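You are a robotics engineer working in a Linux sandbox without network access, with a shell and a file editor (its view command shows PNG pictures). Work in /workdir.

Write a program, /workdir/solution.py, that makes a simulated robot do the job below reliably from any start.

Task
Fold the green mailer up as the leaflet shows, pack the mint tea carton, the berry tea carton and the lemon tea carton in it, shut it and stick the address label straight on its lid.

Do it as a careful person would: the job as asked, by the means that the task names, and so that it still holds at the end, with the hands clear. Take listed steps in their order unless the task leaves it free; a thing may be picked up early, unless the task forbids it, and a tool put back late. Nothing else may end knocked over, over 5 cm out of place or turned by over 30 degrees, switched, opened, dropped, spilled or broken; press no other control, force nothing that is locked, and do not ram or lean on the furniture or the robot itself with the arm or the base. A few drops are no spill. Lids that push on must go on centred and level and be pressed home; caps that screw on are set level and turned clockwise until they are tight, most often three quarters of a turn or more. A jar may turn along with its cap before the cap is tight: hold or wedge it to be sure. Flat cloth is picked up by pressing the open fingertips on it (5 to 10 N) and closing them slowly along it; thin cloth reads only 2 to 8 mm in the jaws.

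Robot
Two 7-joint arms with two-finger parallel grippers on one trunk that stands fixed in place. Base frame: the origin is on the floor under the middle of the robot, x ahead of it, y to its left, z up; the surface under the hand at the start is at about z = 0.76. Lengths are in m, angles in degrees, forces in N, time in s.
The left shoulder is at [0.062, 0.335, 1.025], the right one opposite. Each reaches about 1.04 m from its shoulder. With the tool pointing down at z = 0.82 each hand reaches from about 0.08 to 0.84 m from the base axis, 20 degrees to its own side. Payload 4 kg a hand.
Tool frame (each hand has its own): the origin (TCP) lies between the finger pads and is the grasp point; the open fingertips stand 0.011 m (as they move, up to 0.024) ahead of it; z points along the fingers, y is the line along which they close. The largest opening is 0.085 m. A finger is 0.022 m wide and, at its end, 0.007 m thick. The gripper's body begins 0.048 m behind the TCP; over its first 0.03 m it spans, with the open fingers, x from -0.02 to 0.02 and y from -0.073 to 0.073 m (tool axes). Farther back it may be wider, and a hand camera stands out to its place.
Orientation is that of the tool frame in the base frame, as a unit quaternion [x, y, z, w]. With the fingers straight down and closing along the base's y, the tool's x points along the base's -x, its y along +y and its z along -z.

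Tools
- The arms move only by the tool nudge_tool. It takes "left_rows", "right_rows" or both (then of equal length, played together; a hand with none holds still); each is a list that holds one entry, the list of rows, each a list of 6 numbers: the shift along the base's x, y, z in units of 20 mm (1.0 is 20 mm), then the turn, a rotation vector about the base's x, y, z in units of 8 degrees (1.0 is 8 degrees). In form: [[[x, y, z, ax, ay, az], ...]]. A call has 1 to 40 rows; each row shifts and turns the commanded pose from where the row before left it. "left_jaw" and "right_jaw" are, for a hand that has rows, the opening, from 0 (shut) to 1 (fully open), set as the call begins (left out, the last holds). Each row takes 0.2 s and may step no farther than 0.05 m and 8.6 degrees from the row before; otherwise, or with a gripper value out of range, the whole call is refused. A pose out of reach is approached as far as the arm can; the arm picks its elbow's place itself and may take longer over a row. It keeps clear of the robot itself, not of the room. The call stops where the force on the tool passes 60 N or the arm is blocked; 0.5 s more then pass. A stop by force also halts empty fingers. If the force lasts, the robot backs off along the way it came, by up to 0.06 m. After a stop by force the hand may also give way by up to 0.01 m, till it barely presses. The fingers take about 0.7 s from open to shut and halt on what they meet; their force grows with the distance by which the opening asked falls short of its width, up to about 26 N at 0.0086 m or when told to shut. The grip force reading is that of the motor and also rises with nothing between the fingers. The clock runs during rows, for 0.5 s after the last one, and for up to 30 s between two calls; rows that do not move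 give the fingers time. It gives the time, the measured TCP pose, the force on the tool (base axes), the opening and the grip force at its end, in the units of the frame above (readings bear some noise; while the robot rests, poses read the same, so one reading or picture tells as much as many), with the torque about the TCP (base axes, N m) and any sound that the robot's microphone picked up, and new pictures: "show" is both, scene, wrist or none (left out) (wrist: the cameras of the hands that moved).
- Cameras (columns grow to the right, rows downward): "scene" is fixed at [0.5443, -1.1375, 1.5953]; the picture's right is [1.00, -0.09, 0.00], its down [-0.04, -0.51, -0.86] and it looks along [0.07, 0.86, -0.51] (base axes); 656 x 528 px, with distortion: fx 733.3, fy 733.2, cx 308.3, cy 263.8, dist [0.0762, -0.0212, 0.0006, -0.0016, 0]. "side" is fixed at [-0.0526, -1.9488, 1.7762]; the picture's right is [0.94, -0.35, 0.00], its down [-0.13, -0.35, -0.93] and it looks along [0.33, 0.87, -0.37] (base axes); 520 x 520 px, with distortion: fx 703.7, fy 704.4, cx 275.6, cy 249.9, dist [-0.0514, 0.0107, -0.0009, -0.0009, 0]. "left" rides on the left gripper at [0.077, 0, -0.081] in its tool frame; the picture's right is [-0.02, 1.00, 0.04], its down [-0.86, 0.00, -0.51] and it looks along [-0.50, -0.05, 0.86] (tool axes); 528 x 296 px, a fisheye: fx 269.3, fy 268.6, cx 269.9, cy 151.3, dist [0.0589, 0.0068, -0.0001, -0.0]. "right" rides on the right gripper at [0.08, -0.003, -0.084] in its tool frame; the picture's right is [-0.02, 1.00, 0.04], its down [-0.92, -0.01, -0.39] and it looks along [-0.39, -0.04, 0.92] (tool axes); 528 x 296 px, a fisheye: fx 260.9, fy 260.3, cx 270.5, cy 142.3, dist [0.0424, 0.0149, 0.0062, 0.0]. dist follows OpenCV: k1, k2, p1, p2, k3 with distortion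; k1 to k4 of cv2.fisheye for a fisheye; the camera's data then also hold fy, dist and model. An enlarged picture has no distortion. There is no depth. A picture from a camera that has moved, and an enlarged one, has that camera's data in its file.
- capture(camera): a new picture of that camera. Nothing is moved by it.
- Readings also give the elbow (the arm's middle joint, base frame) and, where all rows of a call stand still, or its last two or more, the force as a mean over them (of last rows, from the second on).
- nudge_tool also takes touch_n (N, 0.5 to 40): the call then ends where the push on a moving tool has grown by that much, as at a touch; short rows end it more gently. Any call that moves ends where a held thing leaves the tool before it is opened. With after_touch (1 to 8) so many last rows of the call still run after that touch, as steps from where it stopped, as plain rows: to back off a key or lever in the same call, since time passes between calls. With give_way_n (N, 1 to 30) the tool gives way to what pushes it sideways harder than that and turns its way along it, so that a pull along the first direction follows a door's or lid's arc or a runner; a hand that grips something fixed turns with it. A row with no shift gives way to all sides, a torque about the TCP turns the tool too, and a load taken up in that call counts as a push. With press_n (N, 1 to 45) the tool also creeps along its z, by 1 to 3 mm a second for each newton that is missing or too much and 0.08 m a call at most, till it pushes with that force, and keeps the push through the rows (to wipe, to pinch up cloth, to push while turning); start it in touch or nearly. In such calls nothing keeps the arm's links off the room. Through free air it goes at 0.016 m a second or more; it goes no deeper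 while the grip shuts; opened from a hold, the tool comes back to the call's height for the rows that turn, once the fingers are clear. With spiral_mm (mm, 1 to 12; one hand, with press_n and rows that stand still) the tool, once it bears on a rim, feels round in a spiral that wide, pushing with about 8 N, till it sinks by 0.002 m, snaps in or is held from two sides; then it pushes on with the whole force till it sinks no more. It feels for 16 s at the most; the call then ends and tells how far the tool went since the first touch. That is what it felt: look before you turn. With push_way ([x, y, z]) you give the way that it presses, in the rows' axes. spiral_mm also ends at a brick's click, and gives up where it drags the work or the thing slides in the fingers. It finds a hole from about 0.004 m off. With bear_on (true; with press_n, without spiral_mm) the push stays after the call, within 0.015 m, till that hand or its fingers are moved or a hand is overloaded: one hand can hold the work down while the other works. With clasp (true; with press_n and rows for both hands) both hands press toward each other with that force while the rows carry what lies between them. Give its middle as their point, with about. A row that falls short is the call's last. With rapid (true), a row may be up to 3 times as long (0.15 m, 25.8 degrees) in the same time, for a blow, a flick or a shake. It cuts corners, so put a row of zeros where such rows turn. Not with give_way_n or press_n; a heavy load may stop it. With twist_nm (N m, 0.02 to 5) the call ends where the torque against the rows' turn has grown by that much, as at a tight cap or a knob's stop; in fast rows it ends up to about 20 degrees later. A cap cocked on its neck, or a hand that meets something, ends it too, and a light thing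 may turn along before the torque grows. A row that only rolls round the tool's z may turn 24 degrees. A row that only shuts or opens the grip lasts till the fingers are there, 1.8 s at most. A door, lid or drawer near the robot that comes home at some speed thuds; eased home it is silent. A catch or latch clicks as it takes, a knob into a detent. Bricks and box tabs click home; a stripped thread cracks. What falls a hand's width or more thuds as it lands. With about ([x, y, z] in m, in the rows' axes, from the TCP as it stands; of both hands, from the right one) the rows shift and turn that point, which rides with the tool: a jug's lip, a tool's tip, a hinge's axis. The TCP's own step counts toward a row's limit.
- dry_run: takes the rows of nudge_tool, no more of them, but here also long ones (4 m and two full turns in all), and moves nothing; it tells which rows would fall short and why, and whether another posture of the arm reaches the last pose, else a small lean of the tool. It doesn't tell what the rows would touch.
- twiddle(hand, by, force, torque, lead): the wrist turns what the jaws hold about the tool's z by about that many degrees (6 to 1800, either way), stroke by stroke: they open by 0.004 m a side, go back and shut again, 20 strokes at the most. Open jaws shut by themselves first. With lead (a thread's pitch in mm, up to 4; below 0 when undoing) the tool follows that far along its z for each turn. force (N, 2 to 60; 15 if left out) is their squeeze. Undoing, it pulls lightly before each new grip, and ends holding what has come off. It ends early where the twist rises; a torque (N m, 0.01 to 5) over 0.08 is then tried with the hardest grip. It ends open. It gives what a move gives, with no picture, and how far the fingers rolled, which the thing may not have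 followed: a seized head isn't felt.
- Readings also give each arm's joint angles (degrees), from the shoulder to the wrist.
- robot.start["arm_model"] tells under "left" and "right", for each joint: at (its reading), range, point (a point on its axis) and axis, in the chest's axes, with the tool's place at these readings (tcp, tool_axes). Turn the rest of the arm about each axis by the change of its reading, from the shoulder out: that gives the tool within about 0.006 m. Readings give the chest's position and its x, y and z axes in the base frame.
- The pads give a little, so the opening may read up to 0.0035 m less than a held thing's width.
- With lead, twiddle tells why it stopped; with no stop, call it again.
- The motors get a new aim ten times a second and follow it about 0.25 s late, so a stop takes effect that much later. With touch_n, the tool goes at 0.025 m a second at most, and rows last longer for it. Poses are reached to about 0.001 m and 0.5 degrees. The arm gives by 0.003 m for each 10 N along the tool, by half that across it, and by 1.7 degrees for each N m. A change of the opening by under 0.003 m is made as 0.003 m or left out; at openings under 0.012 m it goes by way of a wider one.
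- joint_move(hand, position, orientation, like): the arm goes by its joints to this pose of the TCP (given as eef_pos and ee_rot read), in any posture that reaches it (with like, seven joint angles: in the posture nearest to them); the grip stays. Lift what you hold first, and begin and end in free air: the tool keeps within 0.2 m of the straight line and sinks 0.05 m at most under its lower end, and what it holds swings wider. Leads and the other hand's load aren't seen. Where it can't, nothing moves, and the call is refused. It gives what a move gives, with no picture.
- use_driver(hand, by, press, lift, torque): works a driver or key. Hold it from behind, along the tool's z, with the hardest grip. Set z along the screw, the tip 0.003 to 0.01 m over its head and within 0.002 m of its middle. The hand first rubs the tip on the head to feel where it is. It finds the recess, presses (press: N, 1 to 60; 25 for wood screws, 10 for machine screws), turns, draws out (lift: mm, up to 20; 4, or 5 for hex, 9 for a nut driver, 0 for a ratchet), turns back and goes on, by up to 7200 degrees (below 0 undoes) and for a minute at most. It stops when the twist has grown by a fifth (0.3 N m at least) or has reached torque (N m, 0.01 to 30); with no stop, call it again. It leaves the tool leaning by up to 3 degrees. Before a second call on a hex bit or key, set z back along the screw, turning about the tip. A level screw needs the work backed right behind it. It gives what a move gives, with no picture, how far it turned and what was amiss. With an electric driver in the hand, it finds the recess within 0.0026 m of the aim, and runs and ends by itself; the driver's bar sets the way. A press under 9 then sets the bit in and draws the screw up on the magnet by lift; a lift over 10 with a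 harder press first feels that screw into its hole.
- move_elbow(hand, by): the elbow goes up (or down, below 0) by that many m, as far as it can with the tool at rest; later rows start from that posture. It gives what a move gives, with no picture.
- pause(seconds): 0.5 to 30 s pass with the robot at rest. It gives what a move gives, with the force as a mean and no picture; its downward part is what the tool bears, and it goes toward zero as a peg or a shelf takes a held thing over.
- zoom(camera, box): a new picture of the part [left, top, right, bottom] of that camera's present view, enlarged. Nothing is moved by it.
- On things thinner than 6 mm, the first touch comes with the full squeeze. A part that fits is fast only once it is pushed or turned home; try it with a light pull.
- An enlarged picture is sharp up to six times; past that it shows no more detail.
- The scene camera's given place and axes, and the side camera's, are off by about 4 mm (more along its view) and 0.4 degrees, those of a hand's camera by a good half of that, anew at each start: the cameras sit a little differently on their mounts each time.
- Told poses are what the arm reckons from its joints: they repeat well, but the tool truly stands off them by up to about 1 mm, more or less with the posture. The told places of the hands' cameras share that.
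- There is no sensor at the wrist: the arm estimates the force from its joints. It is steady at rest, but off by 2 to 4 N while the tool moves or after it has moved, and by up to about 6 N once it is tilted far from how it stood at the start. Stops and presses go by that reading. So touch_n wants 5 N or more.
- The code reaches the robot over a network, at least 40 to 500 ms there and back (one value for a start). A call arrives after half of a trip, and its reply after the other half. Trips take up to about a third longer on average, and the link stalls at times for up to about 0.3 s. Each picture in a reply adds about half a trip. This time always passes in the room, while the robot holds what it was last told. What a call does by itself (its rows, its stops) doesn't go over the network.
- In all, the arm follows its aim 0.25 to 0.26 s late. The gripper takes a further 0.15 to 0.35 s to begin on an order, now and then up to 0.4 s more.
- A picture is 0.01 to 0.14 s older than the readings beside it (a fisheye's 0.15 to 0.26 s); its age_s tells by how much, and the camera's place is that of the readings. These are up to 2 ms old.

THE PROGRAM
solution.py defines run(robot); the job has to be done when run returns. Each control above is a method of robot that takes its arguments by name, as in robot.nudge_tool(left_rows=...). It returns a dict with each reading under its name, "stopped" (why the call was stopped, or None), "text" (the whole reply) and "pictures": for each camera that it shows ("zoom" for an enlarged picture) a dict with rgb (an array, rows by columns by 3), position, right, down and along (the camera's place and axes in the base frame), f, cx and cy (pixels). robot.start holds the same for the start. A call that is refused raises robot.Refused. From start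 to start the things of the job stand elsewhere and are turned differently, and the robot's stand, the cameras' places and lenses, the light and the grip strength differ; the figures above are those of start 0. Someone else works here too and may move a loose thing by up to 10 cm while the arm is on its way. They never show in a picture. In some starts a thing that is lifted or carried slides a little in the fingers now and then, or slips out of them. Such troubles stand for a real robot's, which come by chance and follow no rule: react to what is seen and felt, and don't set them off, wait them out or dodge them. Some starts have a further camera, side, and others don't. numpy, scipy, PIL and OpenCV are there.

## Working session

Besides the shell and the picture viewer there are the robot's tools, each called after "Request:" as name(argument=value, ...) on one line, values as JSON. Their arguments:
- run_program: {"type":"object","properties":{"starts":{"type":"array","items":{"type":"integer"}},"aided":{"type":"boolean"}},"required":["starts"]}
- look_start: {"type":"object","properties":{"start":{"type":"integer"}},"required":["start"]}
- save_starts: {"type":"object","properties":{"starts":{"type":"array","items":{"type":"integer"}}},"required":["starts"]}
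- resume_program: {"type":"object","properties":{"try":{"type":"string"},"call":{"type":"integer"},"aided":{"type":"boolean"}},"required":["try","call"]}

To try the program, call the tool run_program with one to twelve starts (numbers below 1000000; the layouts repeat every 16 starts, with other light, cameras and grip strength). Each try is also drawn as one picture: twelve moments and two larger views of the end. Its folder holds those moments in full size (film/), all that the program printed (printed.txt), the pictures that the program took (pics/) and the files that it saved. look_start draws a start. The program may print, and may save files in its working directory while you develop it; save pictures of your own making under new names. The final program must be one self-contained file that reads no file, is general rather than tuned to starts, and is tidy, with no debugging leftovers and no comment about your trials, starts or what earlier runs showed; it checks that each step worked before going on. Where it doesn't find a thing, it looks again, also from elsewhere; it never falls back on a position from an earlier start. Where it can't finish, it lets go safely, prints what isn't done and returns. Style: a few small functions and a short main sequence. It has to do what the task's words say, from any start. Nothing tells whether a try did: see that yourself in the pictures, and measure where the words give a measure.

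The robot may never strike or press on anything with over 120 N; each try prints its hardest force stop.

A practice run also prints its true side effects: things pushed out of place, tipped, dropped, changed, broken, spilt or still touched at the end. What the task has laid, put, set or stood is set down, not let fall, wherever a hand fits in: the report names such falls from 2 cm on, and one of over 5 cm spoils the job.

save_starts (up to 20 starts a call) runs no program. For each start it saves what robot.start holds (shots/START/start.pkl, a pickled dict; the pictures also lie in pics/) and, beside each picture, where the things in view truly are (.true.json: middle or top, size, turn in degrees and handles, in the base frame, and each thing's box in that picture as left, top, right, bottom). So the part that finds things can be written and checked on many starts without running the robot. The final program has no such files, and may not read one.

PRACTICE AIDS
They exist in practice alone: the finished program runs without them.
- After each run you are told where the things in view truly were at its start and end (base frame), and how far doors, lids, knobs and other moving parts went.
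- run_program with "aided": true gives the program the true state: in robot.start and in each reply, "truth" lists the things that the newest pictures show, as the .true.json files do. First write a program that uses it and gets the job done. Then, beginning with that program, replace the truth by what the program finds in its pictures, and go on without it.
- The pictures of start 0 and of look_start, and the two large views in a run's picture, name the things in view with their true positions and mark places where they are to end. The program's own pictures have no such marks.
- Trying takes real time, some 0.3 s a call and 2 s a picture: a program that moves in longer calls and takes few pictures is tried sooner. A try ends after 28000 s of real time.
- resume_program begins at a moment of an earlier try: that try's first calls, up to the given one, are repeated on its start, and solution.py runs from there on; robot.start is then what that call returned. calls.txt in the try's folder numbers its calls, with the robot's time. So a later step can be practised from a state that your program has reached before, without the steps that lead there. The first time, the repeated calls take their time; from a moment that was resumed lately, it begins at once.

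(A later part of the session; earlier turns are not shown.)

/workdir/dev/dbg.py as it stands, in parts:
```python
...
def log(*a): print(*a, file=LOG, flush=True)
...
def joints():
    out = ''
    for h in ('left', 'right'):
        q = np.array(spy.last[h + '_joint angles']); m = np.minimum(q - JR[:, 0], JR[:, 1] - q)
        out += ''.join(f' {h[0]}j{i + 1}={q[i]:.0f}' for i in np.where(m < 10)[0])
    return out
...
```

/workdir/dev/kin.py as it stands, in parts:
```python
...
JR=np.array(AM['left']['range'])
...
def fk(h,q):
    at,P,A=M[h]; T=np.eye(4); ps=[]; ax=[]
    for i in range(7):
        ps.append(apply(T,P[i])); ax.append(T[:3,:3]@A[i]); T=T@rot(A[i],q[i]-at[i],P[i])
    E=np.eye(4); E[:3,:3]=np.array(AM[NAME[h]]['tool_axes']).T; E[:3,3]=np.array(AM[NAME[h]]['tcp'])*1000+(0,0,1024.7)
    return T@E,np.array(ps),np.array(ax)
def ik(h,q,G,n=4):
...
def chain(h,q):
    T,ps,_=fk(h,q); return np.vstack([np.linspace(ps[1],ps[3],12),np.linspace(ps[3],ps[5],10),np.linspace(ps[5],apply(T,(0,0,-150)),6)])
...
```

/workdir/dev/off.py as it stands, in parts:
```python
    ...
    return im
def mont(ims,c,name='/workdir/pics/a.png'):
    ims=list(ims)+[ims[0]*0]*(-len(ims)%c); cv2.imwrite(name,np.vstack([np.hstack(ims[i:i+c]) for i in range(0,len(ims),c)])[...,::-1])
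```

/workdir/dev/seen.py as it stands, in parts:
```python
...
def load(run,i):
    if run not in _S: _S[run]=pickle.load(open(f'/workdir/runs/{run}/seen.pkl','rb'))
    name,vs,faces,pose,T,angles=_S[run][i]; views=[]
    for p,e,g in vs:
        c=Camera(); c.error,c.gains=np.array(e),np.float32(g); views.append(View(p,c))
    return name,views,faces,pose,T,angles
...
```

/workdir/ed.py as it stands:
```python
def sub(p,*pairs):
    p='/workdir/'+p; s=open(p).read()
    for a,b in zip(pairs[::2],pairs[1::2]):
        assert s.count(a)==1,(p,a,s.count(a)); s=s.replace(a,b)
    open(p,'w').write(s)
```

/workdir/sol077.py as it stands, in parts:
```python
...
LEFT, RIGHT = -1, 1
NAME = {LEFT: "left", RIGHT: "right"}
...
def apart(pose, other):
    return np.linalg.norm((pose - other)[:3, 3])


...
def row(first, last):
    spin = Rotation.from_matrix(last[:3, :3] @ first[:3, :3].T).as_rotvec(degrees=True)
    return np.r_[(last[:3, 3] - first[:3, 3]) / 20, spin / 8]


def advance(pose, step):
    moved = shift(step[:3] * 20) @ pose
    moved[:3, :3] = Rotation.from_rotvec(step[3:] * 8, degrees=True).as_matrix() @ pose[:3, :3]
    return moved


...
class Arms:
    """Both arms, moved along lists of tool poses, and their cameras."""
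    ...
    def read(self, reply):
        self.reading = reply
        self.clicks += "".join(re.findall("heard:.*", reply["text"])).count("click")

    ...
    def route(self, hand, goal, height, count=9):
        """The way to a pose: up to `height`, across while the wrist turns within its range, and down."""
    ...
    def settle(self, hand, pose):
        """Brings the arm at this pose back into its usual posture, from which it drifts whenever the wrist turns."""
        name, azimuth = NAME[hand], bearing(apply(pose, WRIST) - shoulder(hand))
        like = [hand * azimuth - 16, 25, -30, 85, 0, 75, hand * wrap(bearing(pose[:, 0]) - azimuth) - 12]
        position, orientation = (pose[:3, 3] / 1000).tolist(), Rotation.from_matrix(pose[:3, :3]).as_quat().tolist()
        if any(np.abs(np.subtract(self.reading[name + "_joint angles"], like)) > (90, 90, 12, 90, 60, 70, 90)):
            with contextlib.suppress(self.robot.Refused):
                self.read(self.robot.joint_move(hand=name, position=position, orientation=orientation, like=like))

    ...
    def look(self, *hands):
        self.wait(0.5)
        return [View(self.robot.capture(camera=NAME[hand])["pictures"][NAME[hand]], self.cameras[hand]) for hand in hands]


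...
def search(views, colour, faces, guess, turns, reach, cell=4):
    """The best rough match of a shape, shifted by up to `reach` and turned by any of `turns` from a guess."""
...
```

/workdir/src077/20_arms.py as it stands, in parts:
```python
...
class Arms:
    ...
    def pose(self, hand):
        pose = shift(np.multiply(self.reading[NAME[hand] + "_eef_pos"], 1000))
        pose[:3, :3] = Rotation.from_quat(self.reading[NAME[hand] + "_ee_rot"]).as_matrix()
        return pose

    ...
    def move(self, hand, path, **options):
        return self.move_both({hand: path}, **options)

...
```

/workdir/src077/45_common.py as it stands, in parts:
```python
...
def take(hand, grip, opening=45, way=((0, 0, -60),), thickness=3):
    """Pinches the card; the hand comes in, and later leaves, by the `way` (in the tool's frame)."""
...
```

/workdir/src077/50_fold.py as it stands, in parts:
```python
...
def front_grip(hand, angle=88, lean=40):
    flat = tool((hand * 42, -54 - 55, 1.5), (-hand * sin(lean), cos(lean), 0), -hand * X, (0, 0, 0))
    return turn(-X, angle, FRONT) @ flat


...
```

```bash
cd /workdir && cat > dev/elb.py <<'E'
import sys,glob,re,ast
exec(open('/workdir/dev/kin.py').read())
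for f in sorted(sum([glob.glob(f'/workdir/runs/{p}_start*/joints.txt') for p in sys.argv[1:]],[]),key=lambda f:int(re.search(r'start(\d+)',f)[1])%16):
    st=int(re.search(r'start(\d+)',f)[1]); out=[]
    rows=[]
    for l in open(f):
        n=int(l.split()[0]); a,b=[ast.literal_eval(x) for x in re.findall(r'\[.*?\]',l)]
        rows.append((n,fk(LEFT,a[:7])[1],fk(RIGHT,b[:7])[1]))
    top=sorted(rows,key=lambda r:-r[1][3,1]); sel=[]
    for r in top:
        if all(abs(r[0]-s[0])>8 for s in sel): sel.append(r)
        if len(sel)==3: break
    w=max(rows,key=lambda r:r[1][5,1]); rr=min(rows,key=lambda r:r[2][3,1])
    print(st%16,st,'Lelb',[(r[0],)+tuple(r[1][3].round().astype(int).tolist()) for r in sel],'Lwrist',w[0],w[1][5].round().astype(int).tolist(),'Relb',rr[0],int(rr[2][3,1]))
E
python3 dev/elb.py 073 064 078
```

```text
0 20000 Lelb [(52, 283, 678, 1104), (148, 315, 661, 1075), (128, 230, 617, 1282)] Lwrist 129 [470, 547, 1091] Relb 355 -654
1 20001 Lelb [(51, 384, 569, 1146), (129, 287, 568, 1288), (175, 302, 552, 1288)] Lwrist 129 [472, 410, 1089] Relb 56 -692
2 10002 Lelb [(51, 239, 705, 1089), (149, 268, 696, 1038), (129, 205, 661, 1240)] Lwrist 129 [473, 599, 1087] Relb 379 -730
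3 20003 Lelb [(61, 302, 669, 1082), (157, 333, 648, 1067), (138, 234, 624, 1270)] Lwrist 138 [471, 523, 1090] Relb 363 -624
4 20004 Lelb [(53, 338, 632, 1118), (146, 376, 598, 1096), (171, 266, 580, 1294)] Lwrist 127 [472, 463, 1099] Relb 57 -667
5 20005 Lelb [(61, 293, 668, 1118), (156, 336, 640, 1096), (181, 244, 597, 1293)] Lwrist 137 [470, 524, 1100] Relb 386 -636
6 20006 Lelb [(144, 306, 555, 1282), (188, 321, 537, 1282), (153, 321, 530, 1288)] Lwrist 144 [471, 364, 1095] Relb 72 -705
6 10006 Lelb [(146, 306, 547, 1288), (192, 324, 525, 1288), (68, 411, 519, 1160)] Lwrist 146 [467, 362, 1091] Relb 73 -705
6 30054 Lelb [(68, 411, 519, 1160), (79, 392, 409, 1271), (6, 243, 323, 1404)] Lwrist 67 [419, 236, 1030] Relb 72 -708
6 30022 Lelb [(76, 404, 540, 1146), (87, 388, 427, 1271), (6, 243, 323, 1404)] Lwrist 76 [423, 251, 1024] Relb 80 -701
6 30006 Lelb [(67, 404, 540, 1146), (79, 392, 428, 1265), (7, 243, 323, 1404)] Lwrist 67 [423, 251, 1024] Relb 72 -698
6 30038 Lelb [(68, 409, 527, 1153), (80, 388, 408, 1276), (7, 243, 323, 1404)] Lwrist 68 [420, 240, 1024] Relb 73 -704
7 10007 Lelb [(52, 325, 651, 1089), (129, 249, 625, 1258), (148, 360, 623, 1060)] Lwrist 129 [471, 489, 1082] Relb 372 -729
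8 20008 Lelb [(52, 284, 681, 1089), (149, 322, 658, 1060), (130, 226, 634, 1264)] Lwrist 130 [470, 535, 1094] Relb 369 -637
8 10008 Lelb [(54, 289, 676, 1097), (148, 328, 653, 1060), (129, 231, 631, 1264)] Lwrist 129 [474, 527, 1094] Relb 57 -629
9 10009 Lelb [(85, 285, 684, 1060), (181, 323, 659, 1024), (161, 224, 657, 1234)] Lwrist 161 [472, 534, 1085] Relb 483 -738
10 20010 Lelb [(52, 330, 646, 1089), (127, 241, 625, 1265), (146, 359, 623, 1067)] Lwrist 127 [469, 485, 1099] Relb 353 -674
11 20011 Lelb [(53, 269, 683, 1118), (148, 315, 660, 1082), (129, 230, 617, 1282)] Lwrist 129 [470, 547, 1091] Relb 58 -617
12 20012 Lelb [(53, 319, 655, 1089), (147, 354, 628, 1067), (128, 241, 625, 1265)] Lwrist 128 [469, 488, 1096] Relb 354 -656
12 10012 Lelb [(54, 319, 655, 1089), (128, 243, 628, 1259), (148, 360, 623, 1060)] Lwrist 128 [470, 486, 1093] Relb 58 -653
13 10013 Lelb [(60, 328, 643, 1111), (156, 364, 617, 1075), (137, 257, 604, 1276)] Lwrist 138 [473, 484, 1082] Relb 373 -723
14 10014 Lelb [(51, 277, 683, 1097), (149, 304, 670, 1067), (129, 229, 627, 1270)] Lwrist 129 [472, 556, 1083] Relb 369 -723
15 10015 Lelb [(61, 317, 652, 1111), (155, 358, 621, 1082), (136, 247, 600, 1288)] Lwrist 136 [467, 497, 1088] Relb 372 -717
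```

View /workdir/runs/080_start30006/film.png

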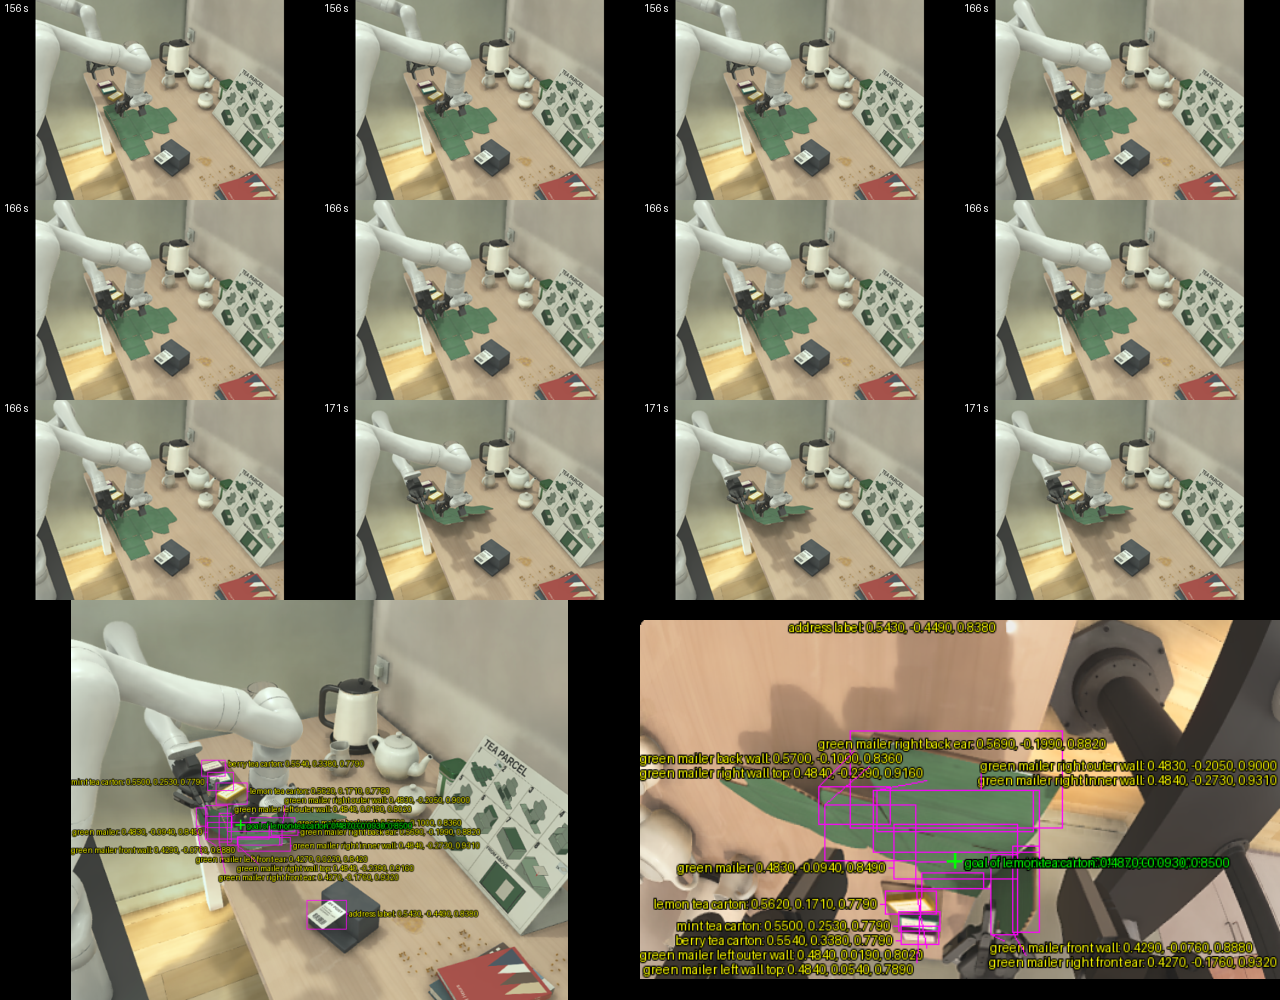

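```bash
cd /workdir && python3 - <<'E'
import json,glob,numpy as np,cv2,pickle
tiles=[]
for s in range(16):
    st=pickle.load(open(f'shots/{s}/start.pkl','rb')); p=st['pictures']['scene']
    xs=np.arange(1.1,0.1,-0.005); ys=np.arange(1.1,0.3,-0.005)
    Yg,Xg=np.meshgrid(ys,xs); P=np.dstack([Xg,Yg,0*Xg+0.76])-p['position']
    z=P@p['along']; a=P@p['right']/z; b=P@p['down']/z; r2=a*a+b*b; k=p['dist']; f=1+k[0]*r2+k[1]*r2*r2
    im=cv2.remap(p['rgb'],np.float32(p['cx']+p['f']*a*f),np.float32(p['cy']+p['fy']*b*f),1)
    E={0:[(283,678),(315,661),(230,617)],1:[(384,569),(287,568)],2:[(239,705),(268,696)],3:[(302,669),(333,648)],4:[(338,632),(376,598)],5:[(293,668),(336,640)],6:[(306,555),(404,540),(385,578)],7:[(325,651),(249,625)],8:[(284,681),(322,658)],9:[(285,684),(224,657)],10:[(330,646),(241,625)],11:[(269,683),(315,660)],12:[(319,655),(241,625)],13:[(328,643),(257,604)],14:[(277,683),(304,670)],15:[(317,652),(247,600)]}[s]
    for x,y in E: cv2.circle(im,(int((1.1-y/1000)/0.005),int((1.1-x/1000)/0.005)),10,(255,0,0),1)
    cv2.putText(im,str(s),(3,14),0,0.5,(0,0,255),1); tiles.append(im)
im=np.vstack([np.hstack(tiles[:8]),np.hstack(tiles[8:])]); cv2.imwrite('pics/a.png',im[...,::-1]); print(im.shape)
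E
```

```text
(400, 1280, 3)
```

View /workdir/pics/a.png

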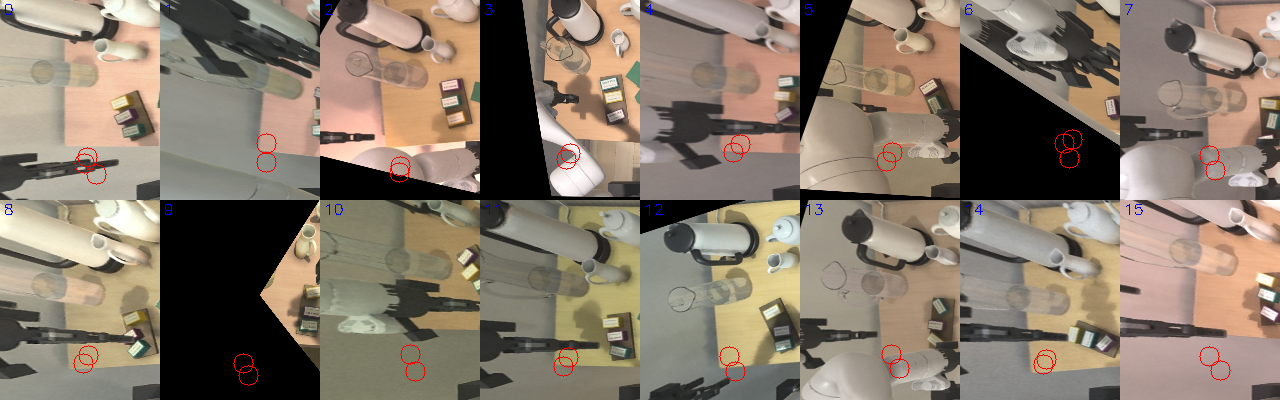

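```bash
cd /workdir && cat > dev/elb2.py <<'E'
import sys,glob,re,ast
exec(open('/workdir/dev/kin.py').read())
r=sys.argv[1]; thr=float(sys.argv[2])
notes={}
for l in open(f'/workdir/runs/{r}/log.txt'):
    m=re.match(r'#(\d+) ([a-z ]+?) [lr] F',l)
    if m: notes[int(m[1])]=m[2]
for l in open(f'/workdir/runs/{r}/joints.txt'):
    n=int(l.split()[0]); a,b=[ast.literal_eval(x) for x in re.findall(r'\[.*?\]',l)]
    p=fk(LEFT,a[:7])[1]
    if p[3,1]>thr: print(n,l.split()[1][:5],a[:7],'tcp',a[7:10],'elb',p[3].round().astype(int).tolist(),'wr',p[5].round().astype(int).tolist(),notes.get(n,''))
E
python3 dev/elb2.py 073_start20001 490; sed -n 40,70p dev/kin.py
```

```text
51 nudge [-35, 74, -72, 121, 32, 6, 58] tcp [429, 2, 889] elb [384, 569, 1146] wr [422, 280, 1028] rolled
52 nudge [-35, 74, -72, 121, 32, 6, 58] tcp [429, 2, 888] elb [384, 569, 1146] wr [422, 280, 1028] 
53 nudge [-35, 74, -72, 121, 32, 6, 58] tcp [429, 2, 888] elb [384, 569, 1146] wr [422, 280, 1028] 
54 nudge [-35, 74, -72, 121, 32, 6, 58] tcp [429, 2, 888] elb [384, 569, 1146] wr [422, 280, 1028] taken
129 nudge [-45, 52, -54, 110, -12, 28, 12] tcp [516, 190, 873] elb [287, 568, 1288] wr [472, 410, 1089] 
130 nudge [-45, 52, -54, 110, -12, 28, 12] tcp [516, 190, 874] elb [287, 568, 1288] wr [472, 410, 1089] tipped
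131 nudge [-36, 55, -53, 112, -13, 18, 10] tcp [518, 128, 847] elb [332, 537, 1270] wr [472, 347, 1063] 
132 nudge [-35, 55, -53, 112, -13, 18, 10] tcp [517, 125, 847] elb [335, 532, 1270] wr [472, 339, 1063] level
135 nudge [-35, 55, -53, 112, -14, 18, 12] tcp [515, 125, 845] elb [335, 532, 1270] wr [472, 339, 1063] 
136 nudge [-40, 51, -54, 112, -14, 23, 12] tcp [510, 154, 874] elb [303, 544, 1293] wr [467, 369, 1090] 
137 nudge [-40, 51, -54, 112, -14, 23, 12] tcp [510, 154, 873] elb [303, 544, 1293] wr [467, 369, 1090] 
138 nudge [-40, 51, -54, 112, -14, 23, 12] tcp [510, 154, 873] elb [303, 544, 1293] wr [467, 369, 1090] 
149 nudge [-29, 79, -67, 114, 37, 7, 57] tcp [464, -15, 829] elb [416, 538, 1111] wr [453, 253, 982] tipped
150 nudge [-29, 79, -67, 113, 36, 7, 57] tcp [464, -14, 828] elb [416, 538, 1111] wr [459, 254, 982] 
175 nudge [-41, 52, -56, 112, -11, 23, 9] tcp [510, 153, 874] elb [302, 552, 1288] wr [467, 369, 1091] 
        if k.get('jaw') is not None: JAW.update(dict.fromkeys(paths,k['jaw']))
        f=sys._getframe(1); names=[]
        while f and len(names)<8: names.append(f.f_code.co_name); f=f.f_back
        step=next((n for n in names if n not in('move','go','both','travel','take','rise','press','<lambda>','grip','pinch')),'?')
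        for st in s.track(paths,30):
            for h in paths: s.setq(h,ik(h,s.q[h],st[h]))
            KREC.append((step+('*' if 'travel' in names else ''),list(paths),dict(s.q),dict(JAW),box.pose,dict(box.angles)))
        s.aim=dict(s.aim); s.aim.update({h:p[-1] for h,p in paths.items() if len(p)})
        return k.get("touch_n",99)<10
def chain(h,q):
    T,ps,_=fk(h,q); return np.vstack([np.linspace(ps[1],ps[3],12),np.linspace(ps[3],ps[5],10),np.linspace(ps[5],apply(T,(0,0,-150)),6)])
SWIVEL=0
def ksim(x,y,fn,full=False):
    global arms,box
    KREC.clear(); box=Mailer(); box.pose=placed(x,y,760,-90); box.home=(x,y); box.clearance=lambda p:18-abs(p[:,1].mean()-y); arms=KinArms(); fn()
    segs=[]
    for step,hs,q,*_ in KREC:
        if not segs or segs[-1][0]!=(step,hs): segs.append([(step,hs),[]])
        segs[-1][1].append(q)
    for (step,hs),qs in segs:
        out=''
        for h in hs:
            Q=np.array([q[h] for q in qs]); m=np.minimum(Q-JR[:,0],JR[:,1]-Q)
            out+=''.join(f' {NAME[h][0]}j{i+1}={Q[m[:,i].argmin(),i]:.0f}' for i in range(7) if m[:,i].min()<(8 if i!=3 else 5))
            if full or Q[:,2].max()>60 or Q[:,2].min()<-110: out+=f' {NAME[h][0]}j3={Q[:,2].min():.0f}..{Q[:,2].max():.0f}'
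            if full: out+=f' {Q[-1]}'
        C=[(chain(LEFT,q[LEFT]),chain(RIGHT,q[RIGHT])) for q in qs[::2]+qs[-1:]]
        d=min(np.linalg.norm(a[:,None]-b,axis=2).min() for a,b in C)
        if d<150: out+=f' gap={d:.0f}'
        if out: print('  ',step,out)
```

```bash
cd /workdir && python3 - <<'E'
import json,glob,numpy as np,cv2,pickle
tiles=[]
for s,r in ((6,'077_start30006'),(9,'077_start30009'),(1,'073_start20001'),(12,'073_start20012'),(13,'077_start30013'),(7,'077_start30007'),(10,'073_start20010'),(15,'077_start30015')):
    p=json.load(open(f'runs/{r}/pics/000_scene.json')); p['rgb']=cv2.imread(f'runs/{r}/pics/000_scene.png')[...,::-1].copy()
    xs=np.arange(0.9,0.15,-0.0025); ys=np.arange(1.0,0.4,-0.0025)
    Yg,Xg=np.meshgrid(ys,xs); P=np.dstack([Xg,Yg,0*Xg+0.76])-p['position']
    z=P@p['along']; a=P@p['right']/z; b=P@p['down']/z; r2=a*a+b*b; k=p['dist']; f=1+k[0]*r2+k[1]*r2*r2
    im=cv2.remap(p['rgb'],np.float32(p['cx']+p['f']*a*f),np.float32(p['cy']+p['fy']*b*f),1)
    E={1:[(384,569),(287,568)],6:[(306,555),(404,540),(385,578)],7:[(325,651),(249,625)],9:[(285,684),(224,657)],10:[(330,646),(241,625)],12:[(319,655),(241,625)],13:[(328,643),(257,604)],15:[(317,652),(247,600)]}[s]
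    for x,y in E: cv2.circle(im,(int((1.0-y/1000)/0.0025),int((0.9-x/1000)/0.0025)),20,(255,0,0),1)
    cv2.putText(im,str(s),(3,14),0,0.5,(0,0,255),1); tiles.append(im)
im=np.vstack([np.hstack(tiles[:4]),np.hstack(tiles[4:])]); cv2.imwrite('pics/a.png',im[...,::-1]); print(im.shape)
E
```

```text
(600, 960, 3)
```

View /workdir/pics/a.png

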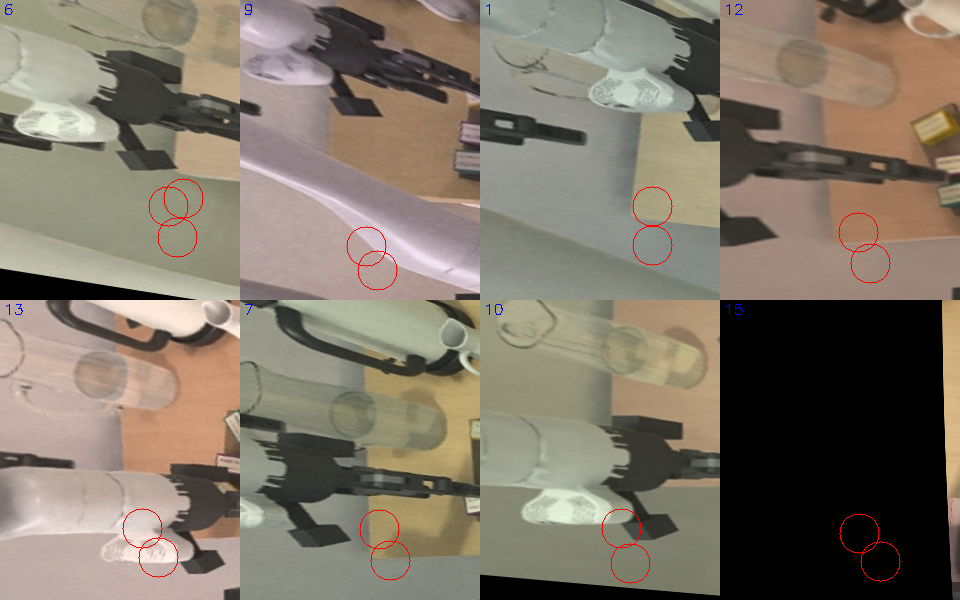

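```bash
cd /workdir && cat > dev/elb3.py <<'E'
import sys,glob,re,ast
exec(open('/workdir/dev/kin.py').read())
def swivel_up(h,q,target):
    G=fk(h,q)[0]
    for _ in range(200):
        T,ps,ax=fk(h,q); J=np.vstack([np.cross(ax,(T[:3,3]-ps)/1000).T,ax.T]); n=np.linalg.svd(J)[2][-1]
        c=[ik(h,q+s*n*1.5,G) for s in (1,-1)]; z=[fk(h,x)[1][3,2] for x in c]
        if max(z)<ps[3,2]+0.15 or ps[3,2]>target: break
        q=c[int(np.argmax(z))]
    return q
def replay(r,mode):
    rows=[]
    for l in open(f'/workdir/runs/{r}/joints.txt'):
        a,b=[np.array(ast.literal_eval(x)[:7],float) for x in re.findall(r'\[.*?\]',l)]; rows.append((int(l.split()[0]),l.split()[1],a,b))
    q=rows[0][2]; out=[]; seg=None
    for (n0,_,a0,b0),(n,kind,a,b) in zip(rows,rows[1:]):
        if n>250: break
        A,B=fk(LEFT,a0)[0],fk(LEFT,a)[0]
        if kind=='joint_move' or seg is None and B[1,2]>-0.55:
            q=a
            if seg: out.append(seg); seg=None
            continue
        first=seg is None
        if first: seg=dict(n=n,y=0,gap=999,lim=999,ylog=0)
        leg=row(A,B); k=int(max(np.linalg.norm(leg[:3]),np.linalg.norm(leg[3:])*1.5))+1
        for i in range(k):
            q=ik(LEFT,q,advance(A,leg*(i+1)/k))
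            if first and (mode in('mid','both') and i==int(k*0.7) or mode in('end','both') and i==k-1):
                seg['y']=max(seg['y'],fk(LEFT,q)[1][3,1]); q=swivel_up(LEFT,q,1500)
            seg['y']=max(seg['y'],fk(LEFT,q)[1][3,1]); seg['lim']=min(seg['lim'],np.minimum(q-JR[:,0],JR[:,1]-q).min())
        seg['ylog']=max(seg['ylog'],fk(LEFT,a)[1][3,1]); seg['end']=n; seg['q']=q.round().astype(int).tolist()
        seg['gap']=min(seg['gap'],np.linalg.norm(chain(LEFT,q)[:22,None]-chain(RIGHT,b),axis=2).min())
    for s in out: print('  ',mode,{k:(v if k=='q' else int(v)) for k,v in s.items()})
for r in sys.argv[1:]:
    print(r)
    for mode in('none','mid','end'): replay(r,mode)
E
python3 dev/elb3.py 073_start20006 073_start20000
```

```text
073_start20006
   none {'n': 63, 'y': 668, 'gap': 465, 'lim': 0, 'ylog': 526, 'end': 80, 'q': [-152, 1, -56, 140, -175, -67, -169]}
   none {'n': 113, 'y': 613, 'gap': 207, 'lim': -25, 'ylog': 554, 'end': 204, 'q': [-171, -4, -85, 57, -173, -142, -174]}
   mid {'n': 63, 'y': 349, 'gap': 471, 'lim': -25, 'ylog': 526, 'end': 80, 'q': [-175, -55, -160, 170, -134, 84, -195]}
   mid {'n': 113, 'y': 357, 'gap': 221, 'lim': -72, 'ylog': 554, 'end': 204, 'q': [221, -95, -16, 98, 175, -189, -133]}
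   end {'n': 63, 'y': 671, 'gap': 478, 'lim': -3, 'ylog': 526, 'end': 80, 'q': [-140, 5, -53, 140, -171, -63, -172]}
   end {'n': 113, 'y': 613, 'gap': 207, 'lim': -26, 'ylog': 554, 'end': 204, 'q': [-172, -5, -86, 53, -173, -143, -174]}
073_start20000
   none {'n': 48, 'y': 682, 'gap': 469, 'lim': 3, 'ylog': 678, 'end': 65, 'q': [-24, 86, -139, 110, 67, 113, 172]}
   none {'n': 97, 'y': 610, 'gap': 207, 'lim': 0, 'ylog': 616, 'end': 138, 'q': [-26, 83, -134, 110, 67, 108, 175]}
   none {'n': 143, 'y': 679, 'gap': 299, 'lim': -1, 'ylog': 660, 'end': 189, 'q': [-175, -1, -112, 84, -175, -118, -173]}
   mid {'n': 48, 'y': 588, 'gap': 469, 'lim': 0, 'ylog': 678, 'end': 65, 'q': [-27, 83, -133, 110, 67, 107, 175]}
   mid {'n': 97, 'y': 587, 'gap': 207, 'lim': 0, 'ylog': 616, 'end': 138, 'q': [-26, 84, -135, 110, 67, 109, 174]}
   mid {'n': 143, 'y': 678, 'gap': 285, 'lim': -6, 'ylog': 660, 'end': 189, 'q': [-9, -4, 83, 110, -175, -95, -174]}
   end {'n': 48, 'y': 588, 'gap': 469, 'lim': 0, 'ylog': 678, 'end': 65, 'q': [-26, 83, -134, 110, 67, 108, 174]}
   end {'n': 97, 'y': 587, 'gap': 207, 'lim': 0, 'ylog': 616, 'end': 138, 'q': [-27, 83, -134, 110, 67, 107, 175]}
   end {'n': 143, 'y': 720, 'gap': 273, 'lim': -18, 'ylog': 660, 'end': 189, 'q': [-79, 34, 149, 143, 19, 65, -175]}
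```

```bash
cd /workdir && python3 - <<'E'
s=open('dev/elb3.py').read()
a=s.index("        if kind=='joint_move'"); b=s.index("        seg['ylog']")
s=s[:a]+'''        if kind=='joint_move' or B[1,2]>-0.55 and (seg is None or B[2,3]>990):
            q=a
            if seg: out.append(seg); seg=None
            continue
        first=seg is None
        way=[B]
        if first:
            seg=dict(n=n,y=0,gap=999,lim=999,ylog=0)
            class S: reading={'left_joint angles':q}; pose=lambda s,h:A
            way=Arms.route(S(),LEFT,B,760+(205 if B[0,3]<490 else 150))
        for j,(P,Q) in enumerate(zip([A]+way,way)):
            leg=row(P,Q); k=int(max(np.linalg.norm(leg[:3]),np.linalg.norm(leg[3:])*1.5))+1
            for i in range(k):
                q=ik(LEFT,q,advance(P,leg*(i+1)/k))
                seg['y']=max(seg['y'],fk(LEFT,q)[1][3,1]); seg['lim']=min(seg['lim'],np.minimum(q-JR[:,0],JR[:,1]-q).min())
            if first and j in mode:
                q=swivel_up(LEFT,q,fk(LEFT,q)[1][3,2]+mode[j]); seg['gap']=min(seg['gap'],np.linalg.norm(chain(LEFT,q)[:22,None]-chain(RIGHT,b),axis=2).min())
'''+s[b:]
s=s.replace("('none','mid','end')","({},{6:150},{8:150},{7:40})")
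open('dev/elb3.py','w').write(s)
E
python3 dev/elb3.py 073_start20006 073_start20000
```

```text
073_start20006
   {} {'n': 63, 'y': 526, 'gap': 478, 'lim': 20, 'ylog': 526, 'end': 79, 'q': [-13, 54, -58, 108, 29, 17, 42]}
   {} {'n': 113, 'y': 436, 'gap': 207, 'lim': 37, 'ylog': 415, 'end': 135, 'q': [-13, 55, -62, 108, 36, 19, 35]}
   {} {'n': 144, 'y': 554, 'gap': 458, 'lim': 31, 'ylog': 554, 'end': 153, 'q': [-36, 52, -57, 113, -10, 19, 4]}
   {} {'n': 158, 'y': 498, 'gap': 418, 'lim': 32, 'ylog': 498, 'end': 171, 'q': [-14, 55, -61, 108, 33, 19, 38]}
   {} {'n': 176, 'y': 540, 'gap': 411, 'lim': 32, 'ylog': 536, 'end': 203, 'q': [38, 38, -8, 80, 14, 55, -50]}
   {6: 150} {'n': 63, 'y': 517, 'gap': 478, 'lim': 0, 'ylog': 526, 'end': 79, 'q': [-22, 94, -101, 109, -89, -65, 174]}
   {6: 150} {'n': 113, 'y': 408, 'gap': 207, 'lim': 36, 'ylog': 415, 'end': 135, 'q': [5, 40, -28, 109, -50, 24, 111]}
   {6: 150} {'n': 144, 'y': 470, 'gap': 458, 'lim': 31, 'ylog': 554, 'end': 153, 'q': [-13, 38, -19, 114, -64, 38, 51]}
   {6: 150} {'n': 158, 'y': 480, 'gap': 418, 'lim': 30, 'ylog': 498, 'end': 171, 'q': [6, 40, -24, 109, -53, 25, 115]}
   {6: 150} {'n': 176, 'y': 411, 'gap': 412, 'lim': 30, 'ylog': 536, 'end': 203, 'q': [59, 40, 29, 81, -15, 56, -29]}
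   {8: 150} {'n': 63, 'y': 443, 'gap': 478, 'lim': 1, 'ylog': 526, 'end': 79, 'q': [42, 40, 29, 110, -83, 54, 134]}
   {8: 150} {'n': 113, 'y': 436, 'gap': 207, 'lim': 35, 'ylog': 415, 'end': 135, 'q': [16, 38, -12, 109, -64, 32, 122]}
   {8: 150} {'n': 144, 'y': 548, 'gap': 458, 'lim': 30, 'ylog': 554, 'end': 153, 'q': [-6, 36, -8, 114, -69, 43, 55]}
   {8: 150} {'n': 158, 'y': 438, 'gap': 418, 'lim': 8, 'ylog': 498, 'end': 171, 'q': [13, 38, -13, 109, -63, 31, 123]}
   {8: 150} {'n': 176, 'y': 442, 'gap': 412, 'lim': 30, 'ylog': 536, 'end': 203, 'q': [63, 41, 36, 81, -21, 57, -24]}
   {7: 40} {'n': 63, 'y': 524, 'gap': 478, 'lim': 20, 'ylog': 526, 'end': 79, 'q': [-8, 48, -48, 108, -6, 15, 73]}
   {7: 40} {'n': 113, 'y': 424, 'gap': 207, 'lim': 36, 'ylog': 415, 'end': 135, 'q': [-9, 50, -52, 108, 5, 16, 62]}
   {7: 40} {'n': 144, 'y': 509, 'gap': 458, 'lim': 31, 'ylog': 554, 'end': 153, 'q': [-25, 43, -37, 113, -49, 27, 39]}
   {7: 40} {'n': 158, 'y': 493, 'gap': 418, 'lim': 32, 'ylog': 498, 'end': 171, 'q': [-9, 49, -50, 108, 0, 16, 67]}
   {7: 40} {'n': 176, 'y': 497, 'gap': 411, 'lim': 31, 'ylog': 536, 'end': 203, 'q': [48, 38, 10, 80, 0, 54, -40]}
073_start20000
   {} {'n': 48, 'y': 677, 'gap': 469, 'lim': 13, 'ylog': 678, 'end': 64, 'q': [-40, 55, -64, 114, 18, 27, 68]}
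   {} {'n': 97, 'y': 568, 'gap': 207, 'lim': 27, 'ylog': 570, 'end': 119, 'q': [-42, 56, -66, 114, 21, 29, 67]}
   {} {'n': 128, 'y': 617, 'gap': 455, 'lim': 35, 'ylog': 616, 'end': 137, 'q': [-56, 53, -51, 106, -11, 41, 23]}
   {} {'n': 143, 'y': 658, 'gap': 413, 'lim': 29, 'ylog': 660, 'end': 156, 'q': [-42, 57, -67, 114, 23, 28, 65]}
   {} {'n': 161, 'y': 619, 'gap': 409, 'lim': 29, 'ylog': 613, 'end': 188, 'q': [16, 26, -12, 101, 13, 44, -35]}
   {6: 150} {'n': 48, 'y': 585, 'gap': 469, 'lim': 5, 'ylog': 678, 'end': 64, 'q': [-13, 36, -18, 115, -51, 39, 132]}
   {6: 150} {'n': 97, 'y': 505, 'gap': 207, 'lim': 27, 'ylog': 570, 'end': 119, 'q': [-17, 37, -21, 115, -48, 39, 131]}
   {6: 150} {'n': 128, 'y': 536, 'gap': 455, 'lim': 34, 'ylog': 616, 'end': 137, 'q': [-33, 41, -13, 107, -46, 55, 55]}
   {6: 150} {'n': 143, 'y': 522, 'gap': 413, 'lim': 20, 'ylog': 660, 'end': 156, 'q': [-16, 37, -21, 115, -49, 38, 131]}
   {6: 150} {'n': 161, 'y': 518, 'gap': 409, 'lim': 29, 'ylog': 613, 'end': 188, 'q': [47, 28, 32, 102, -16, 45, -9]}
   {8: 150} {'n': 48, 'y': 588, 'gap': 469, 'lim': 3, 'ylog': 678, 'end': 64, 'q': [-14, 36, -18, 115, -51, 39, 132]}
   {8: 150} {'n': 97, 'y': 562, 'gap': 207, 'lim': 26, 'ylog': 570, 'end': 119, 'q': [-9, 35, -10, 115, -55, 44, 137]}
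   {8: 150} {'n': 128, 'y': 602, 'gap': 455, 'lim': 34, 'ylog': 616, 'end': 137, 'q': [-28, 40, -5, 107, -51, 58, 58]}
   {8: 150} {'n': 143, 'y': 567, 'gap': 413, 'lim': 13, 'ylog': 660, 'end': 156, 'q': [-9, 35, -11, 115, -55, 43, 137]}
   {8: 150} {'n': 161, 'y': 570, 'gap': 409, 'lim': 28, 'ylog': 613, 'end': 188, 'q': [52, 29, 39, 102, -21, 46, -4]}
   {7: 40} {'n': 48, 'y': 650, 'gap': 469, 'lim': 13, 'ylog': 678, 'end': 64, 'q': [-34, 46, -51, 114, -12, 27, 97]}
   {7: 40} {'n': 97, 'y': 535, 'gap': 207, 'lim': 27, 'ylog': 570, 'end': 119, 'q': [-37, 49, -55, 114, -4, 27, 90]}
   {7: 40} {'n': 128, 'y': 569, 'gap': 455, 'lim': 34, 'ylog': 616, 'end': 137, 'q': [-36, 41, -18, 107, -44, 53, 52]}
   {7: 40} {'n': 143, 'y': 639, 'gap': 413, 'lim': 29, 'ylog': 660, 'end': 156, 'q': [-37, 50, -56, 114, -1, 27, 88]}
   {7: 40} {'n': 161, 'y': 570, 'gap': 409, 'lim': 29, 'ylog': 613, 'end': 188, 'q': [26, 26, 2, 101, 4, 43, -27]}
```

```bash
cd /workdir && cat > dev/elb4.py <<'E'
exec(open('/workdir/dev/elb3.py').read().split('def replay')[0])
def one(r,at,d):
    rows=[]
    for l in open(f'/workdir/runs/{r}/joints.txt'):
        a,b=[np.array(ast.literal_eval(x)[:7],float) for x in re.findall(r'\[.*?\]',l)]; rows.append((int(l.split()[0]),a))
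    n0=next(int(m[1]) for l in open(f'/workdir/runs/{r}/log.txt') if (m:=re.match(r'#(\d+) rolled',l)))
    rows=[x for x in rows if n0-1<=x[0]<=n0+13]; q=rows[0][1]; Q=[]
    for (_,a0),(n,a) in zip(rows,rows[1:]):
        A,B=fk(LEFT,a0)[0],fk(LEFT,a)[0]
        if B[2,3]>990: break
        leg=row(A,B); k=12 if n==n0 else int(max(np.linalg.norm(leg[:3])*2,np.linalg.norm(leg[3:])*4))+1
        for i in range(k):
            if n==n0 and i==at and d: q=swivel_up(LEFT,q,fk(LEFT,q)[1][3,2]+d)
            q=ik(LEFT,q,advance(A,leg*(i+1)/k)); Q.append(q)
    Q=np.array(Q); return f"y{max(fk(LEFT,q)[1][3,1] for q in Q):.0f} j7:{Q[:,6].max():.0f} e{Q[-1,4]:.0f},{Q[-1,5]:.0f}"
for r in sys.argv[1:]:
    print(int(r[9:])%16,' | '.join(one(r,*v) for v in((0,0),(0,40),(0,60),(6,60),(6,100),(9,100))))
E
python3 dev/elb4.py 073_start20006 078_start30006 073_start20001 073_start20004 073_start20010 064_start10013 073_start20000 064_start10002 064_start10009
```

```text
6 y527 j7:49 e25,17 | y455 j7:175 e-82,52 | y325 j7:175 e-82,52 | y527 j7:49 e25,17 | y527 j7:49 e25,17 | y527 j7:49 e25,17
6 y540 j7:51 e24,19 | y515 j7:174 e-87,-66 | y336 j7:175 e-77,49 | y537 j7:76 e-1,18 | y537 j7:76 e-1,18 | y537 j7:76 e-1,18
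1 y569 j7:58 e21,17 | y491 j7:175 e-84,62 | y376 j7:175 e-84,62 | y486 j7:175 e-84,62 | y484 j7:175 e-84,62 | y529 j7:175 e-84,62
4 y632 j7:64 e22,23 | y587 j7:133 e-45,30 | y513 j7:175 e-84,81 | y582 j7:136 e-48,31 | y554 j7:175 e-84,80 | y596 j7:155 e-55,35
10 y646 j7:58 e36,27 | y619 j7:97 e-9,23 | y588 j7:125 e-37,27 | y617 j7:101 e-13,23 | y583 j7:132 e-43,30 | y619 j7:120 e-32,26
13 y643 j7:175 e75,115 | y573 j7:175 e75,115 | y615 j7:175 e75,114 | y586 j7:175 e75,114 | y611 j7:175 e75,114 | y610 j7:175 e75,115
0 y678 j7:80 e18,27 | y635 j7:117 e-22,28 | y590 j7:139 e-41,34 | y638 j7:115 e-20,28 | y618 j7:141 e-42,35 | y652 j7:128 e-33,31
2 y705 j7:80 e26,36 | y680 j7:102 e0,33 | y654 j7:117 e-16,34 | y679 j7:103 e-1,33 | y663 j7:123 e-21,35 | y687 j7:116 e-15,34
9 y684 j7:174 e70,113 | y653 j7:175 e71,117 | y612 j7:175 e71,117 | y660 j7:175 e71,117 | y627 j7:175 e71,117 | y661 j7:175 e69,112
```

```bash
cd /workdir && cat > dev/ends.py <<'E'
import sys,glob,cv2,numpy as np,json
tiles=[]
for d in sorted(glob.glob(f'/workdir/runs/{sys.argv[1]}_start*')):
    f=sorted(glob.glob(d+'/pics/*_right.png'))[-1]; im=cv2.imread(f)
    t=im[40:250,150:400].copy(); cv2.putText(t,d.split('start')[1],(3,14),0,0.5,(0,0,255),1); tiles.append(t)
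while len(tiles)%5 and len(tiles)%4: tiles.append(0*tiles[0])
c=5 if len(tiles)%5==0 else 4
cv2.imwrite('/workdir/pics/a.png',np.vstack([np.hstack(tiles[i:i+c]) for i in range(0,len(tiles),c)]))
E
python3 dev/ends.py 077; sed -n '/def move_both/,/return False/p;/def spread_elbows/,/^$/p' src/20_arms.py; sed -n '/^def let_go/,/^$/p' src/45_common.py; sed -n '/^def take_front/,/^$/p' src/50_fold.py; cat ed.py
```

```text
    def move_both(self, paths, stride=30, jaw=None, loaded=False, **options):
        """Follows the paths together and tells whether a touch ended the motion.

        The rows start from the measured pose, or from the last aim where the hand is `loaded` on purpose."""
        if not loaded:
            self.aim.update({hand: self.pose(hand) for hand in paths})
        if jaw is not None:
            options.update({NAME[hand] + "_jaw": float(min(jaw / 85, 1)) for hand in paths})
            self.holding.update(dict.fromkeys(paths, False))
        track = self.track(paths, stride)
        while track:
            legs = list(zip([self.aim] + track, track[:40]))
            rows = {NAME[hand] + "_rows": [[row(a[hand], b[hand]).tolist() for a, b in legs]] for hand in paths}
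            self.read(self.robot.nudge_tool(**rows, **options))
            stop = self.reading["stopped"]
            self.aim.update({hand: self.pose(hand) for hand in paths} if stop or "press_n" in options else legs[-1][1])
            if stop and "left the tool" in stop:
                if any(self.holding[hand] for hand in paths):
                    self.holding.update(dict.fromkeys(paths, False))
                    raise Unfinished("something slipped out of the fingers")
            elif stop and "touch_n" in options:
                return True
            elif stop or "out of reach" in self.reading["text"] and any(apart(self.aim[hand], self.pose(hand)) > 30 for hand in paths):
                raise Unfinished("a hand could not get where it had to")
            done = int(re.search(r"in row (\d+)", self.reading["text"])[1]) if stop else 40
            track = self.track({hand: [poses[hand] for poses in track[done:]] for hand in paths}, stride)
        return False
    def spread_elbows(self):
        """Lowers both elbows outward, so that they stay apart when the hands work close together."""
        for name in NAME.values():
            with contextlib.suppress(self.robot.Refused):
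                self.read(self.robot.move_elbow(hand=name, by=1.19 - self.reading[name + "_elbow"][2]))

def let_go(*hands):
    """Ends the hands' grips or presses; each hand goes back the way it came."""
    for hand in hands:
        opening, way = arms.exits.pop(hand, (None, ()))
        if opening:
            arms.grip(hand, opening)
        path = [arms.pose(hand) @ shift(offset) for offset in way]
        arms.move(hand, path)
        if path and apart(path[-1], arms.pose(hand)) > 5:
            arms.move(hand, path[-1:])

def take_front(hand, *path):
    """Takes the mailer by its front wall and slides it along the path."""
    if not arms.holding[hand]:
        take(hand, front_grip(hand))
    box.pose = path[-1]
    arms.move(hand, [pose @ front_grip(hand) for pose in path], stride=8)

def sub(p,*pairs):
    p='/workdir/'+p; s=open(p).read()
    for a,b in zip(pairs[::2],pairs[1::2]):
        assert s.count(a)==1,(p,a,s.count(a)); s=s.replace(a,b)
    open(p,'w').write(s)
```

View /workdir/pics/a.png

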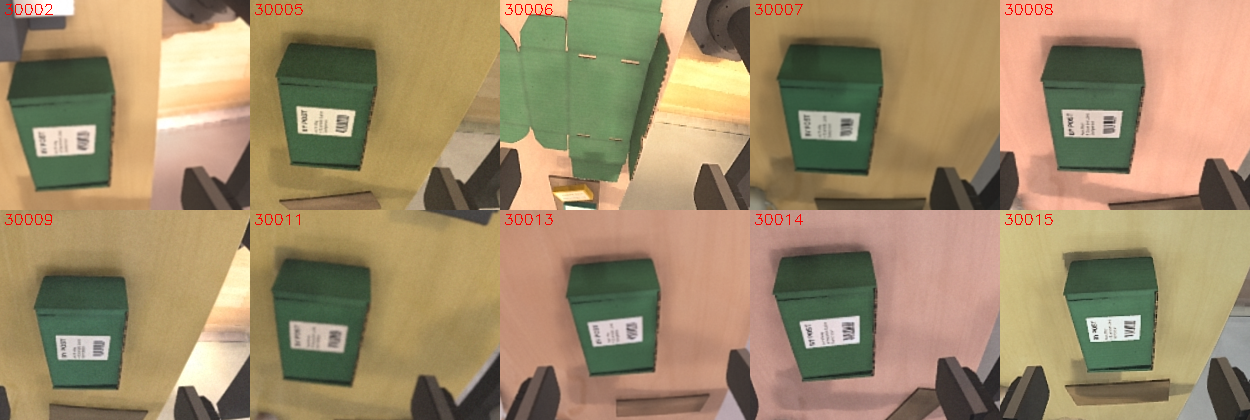

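```bash
cd /workdir && grep -n "spread_elbows" src/*.py && python3 - <<'E'
from ed import sub
sub('src/20_arms.py',
'''            stop = self.reading["stopped"]
''','''            stop, text = self.reading["stopped"], self.reading["text"]
''',
'''            if stop and "left the tool" in stop:
''','''            freed = [hand for hand in paths if NAME[hand] + " upper arm leant" in text and self.move_elbow(hand, 40) > 10]
            if stop and "left the tool" in stop:
''',
'''            elif stop and "touch_n" in options:
                return True
            elif stop or "out of reach" in self.reading["text"] and any(apart(self.aim[hand], self.pose(hand)) > 30 for hand in paths):
''','''            elif stop and not freed and "touch_n" in options:
                return True
            elif stop and not freed or "out of reach" in text and any(apart(self.aim[hand], self.pose(hand)) > 30 for hand in paths):
''',
'''self.reading["text"])[1]) if stop else 40
            track = self.track({hand: [poses[hand] for poses in track[done:]] for hand in paths}, stride)
''','''text)[1]) - bool(freed) if stop else 40
            track = self.track({hand: [poses[hand] for poses in track[done:]] for hand in paths}, stride)
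''',
'''        """Follows the paths together and tells whether a touch ended the motion.
''','''        """Follows the paths together and tells whether a touch ended the motion; an elbow that meets the room is raised.
''',
'''    def spread_elbows(self):
        """Lowers both elbows outward, so that they stay apart when the hands work close together."""
        for name in NAME.values():
            with contextlib.suppress(self.robot.Refused):
                self.read(self.robot.move_elbow(hand=name, by=1.19 - self.reading[name + "_elbow"][2]))
''','''    def elbow_height(self, hand):
        return self.reading[NAME[hand] + "_elbow"][2] * 1000

    def move_elbow(self, hand, distance):
        """Raises or lowers an elbow and returns how far it went."""
        before = self.elbow_height(hand)
        with contextlib.suppress(self.robot.Refused):
            self.read(self.robot.move_elbow(hand=NAME[hand], by=distance / 1000))
        return self.elbow_height(hand) - before

    def spread_elbows(self):
        """Lowers both elbows outward, so that they stay apart when the hands work close together."""
        for hand in NAME:
            self.move_elbow(hand, 1190 - self.elbow_height(hand))
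''')
sub('src/45_common.py',
'''        arms.move(hand, path)
        if path and apart(path[-1], arms.pose(hand)) > 5:
            arms.move(hand, path[-1:])
''','''        with contextlib.suppress(Unfinished):
            arms.move(hand, path)
            if path and apart(path[-1], arms.pose(hand)) > 5:
                arms.move(hand, path[-1:])
''','each hand goes back the way it came."""','each hand goes back the way it came, as far as it can."""')
sub('src/50_fold.py','take(hand, front_grip(hand))','take(hand, front_grip(hand), way=[(32, 0, -38)])')
E
grep -n "laid = LABEL_PLACE" src/60_pack.py; grep -h "leant" runs/0[2-5]*/log.txt | sed 's/.*\[//' | cut -c1-150 | sed 's/[0-9]\+/N/g' | sort | uniq -c | sort -rn | head
```

```text
src/20_arms.py:134:    def spread_elbows(self):
src/50_fold.py:266:    arms.spread_elbows(); note('elbows')
191:    laid = LABEL_PLACE @ turn(-Y, 24 + slant / 9, (-25, 0, 0))
      9 'the left forearm leant on something, up to N N', 'hardest press of base, trunk or arm so far: N N', 'stops so far: N']
      4 'the left upper arm leant on something, up to N N', 'hardest press of base, trunk or arm so far: N N', 'stops so far: N', 'stopped in row N (left h
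      4 'the left forearm leant on something, up to N N', 'hardest press of base, trunk or arm so far: N N', 'stops so far: N', 'stopped in row N (left han
      3 'the left upper arm leant on something, up to N N', 'hardest press of base, trunk or arm so far: N N', 'stops so far: N']
      2 'the right forearm leant on something, up to N N']
      2 'the left wrist leant on something, up to N N']
      1 'the left forearm leant on something, up to N N']
```

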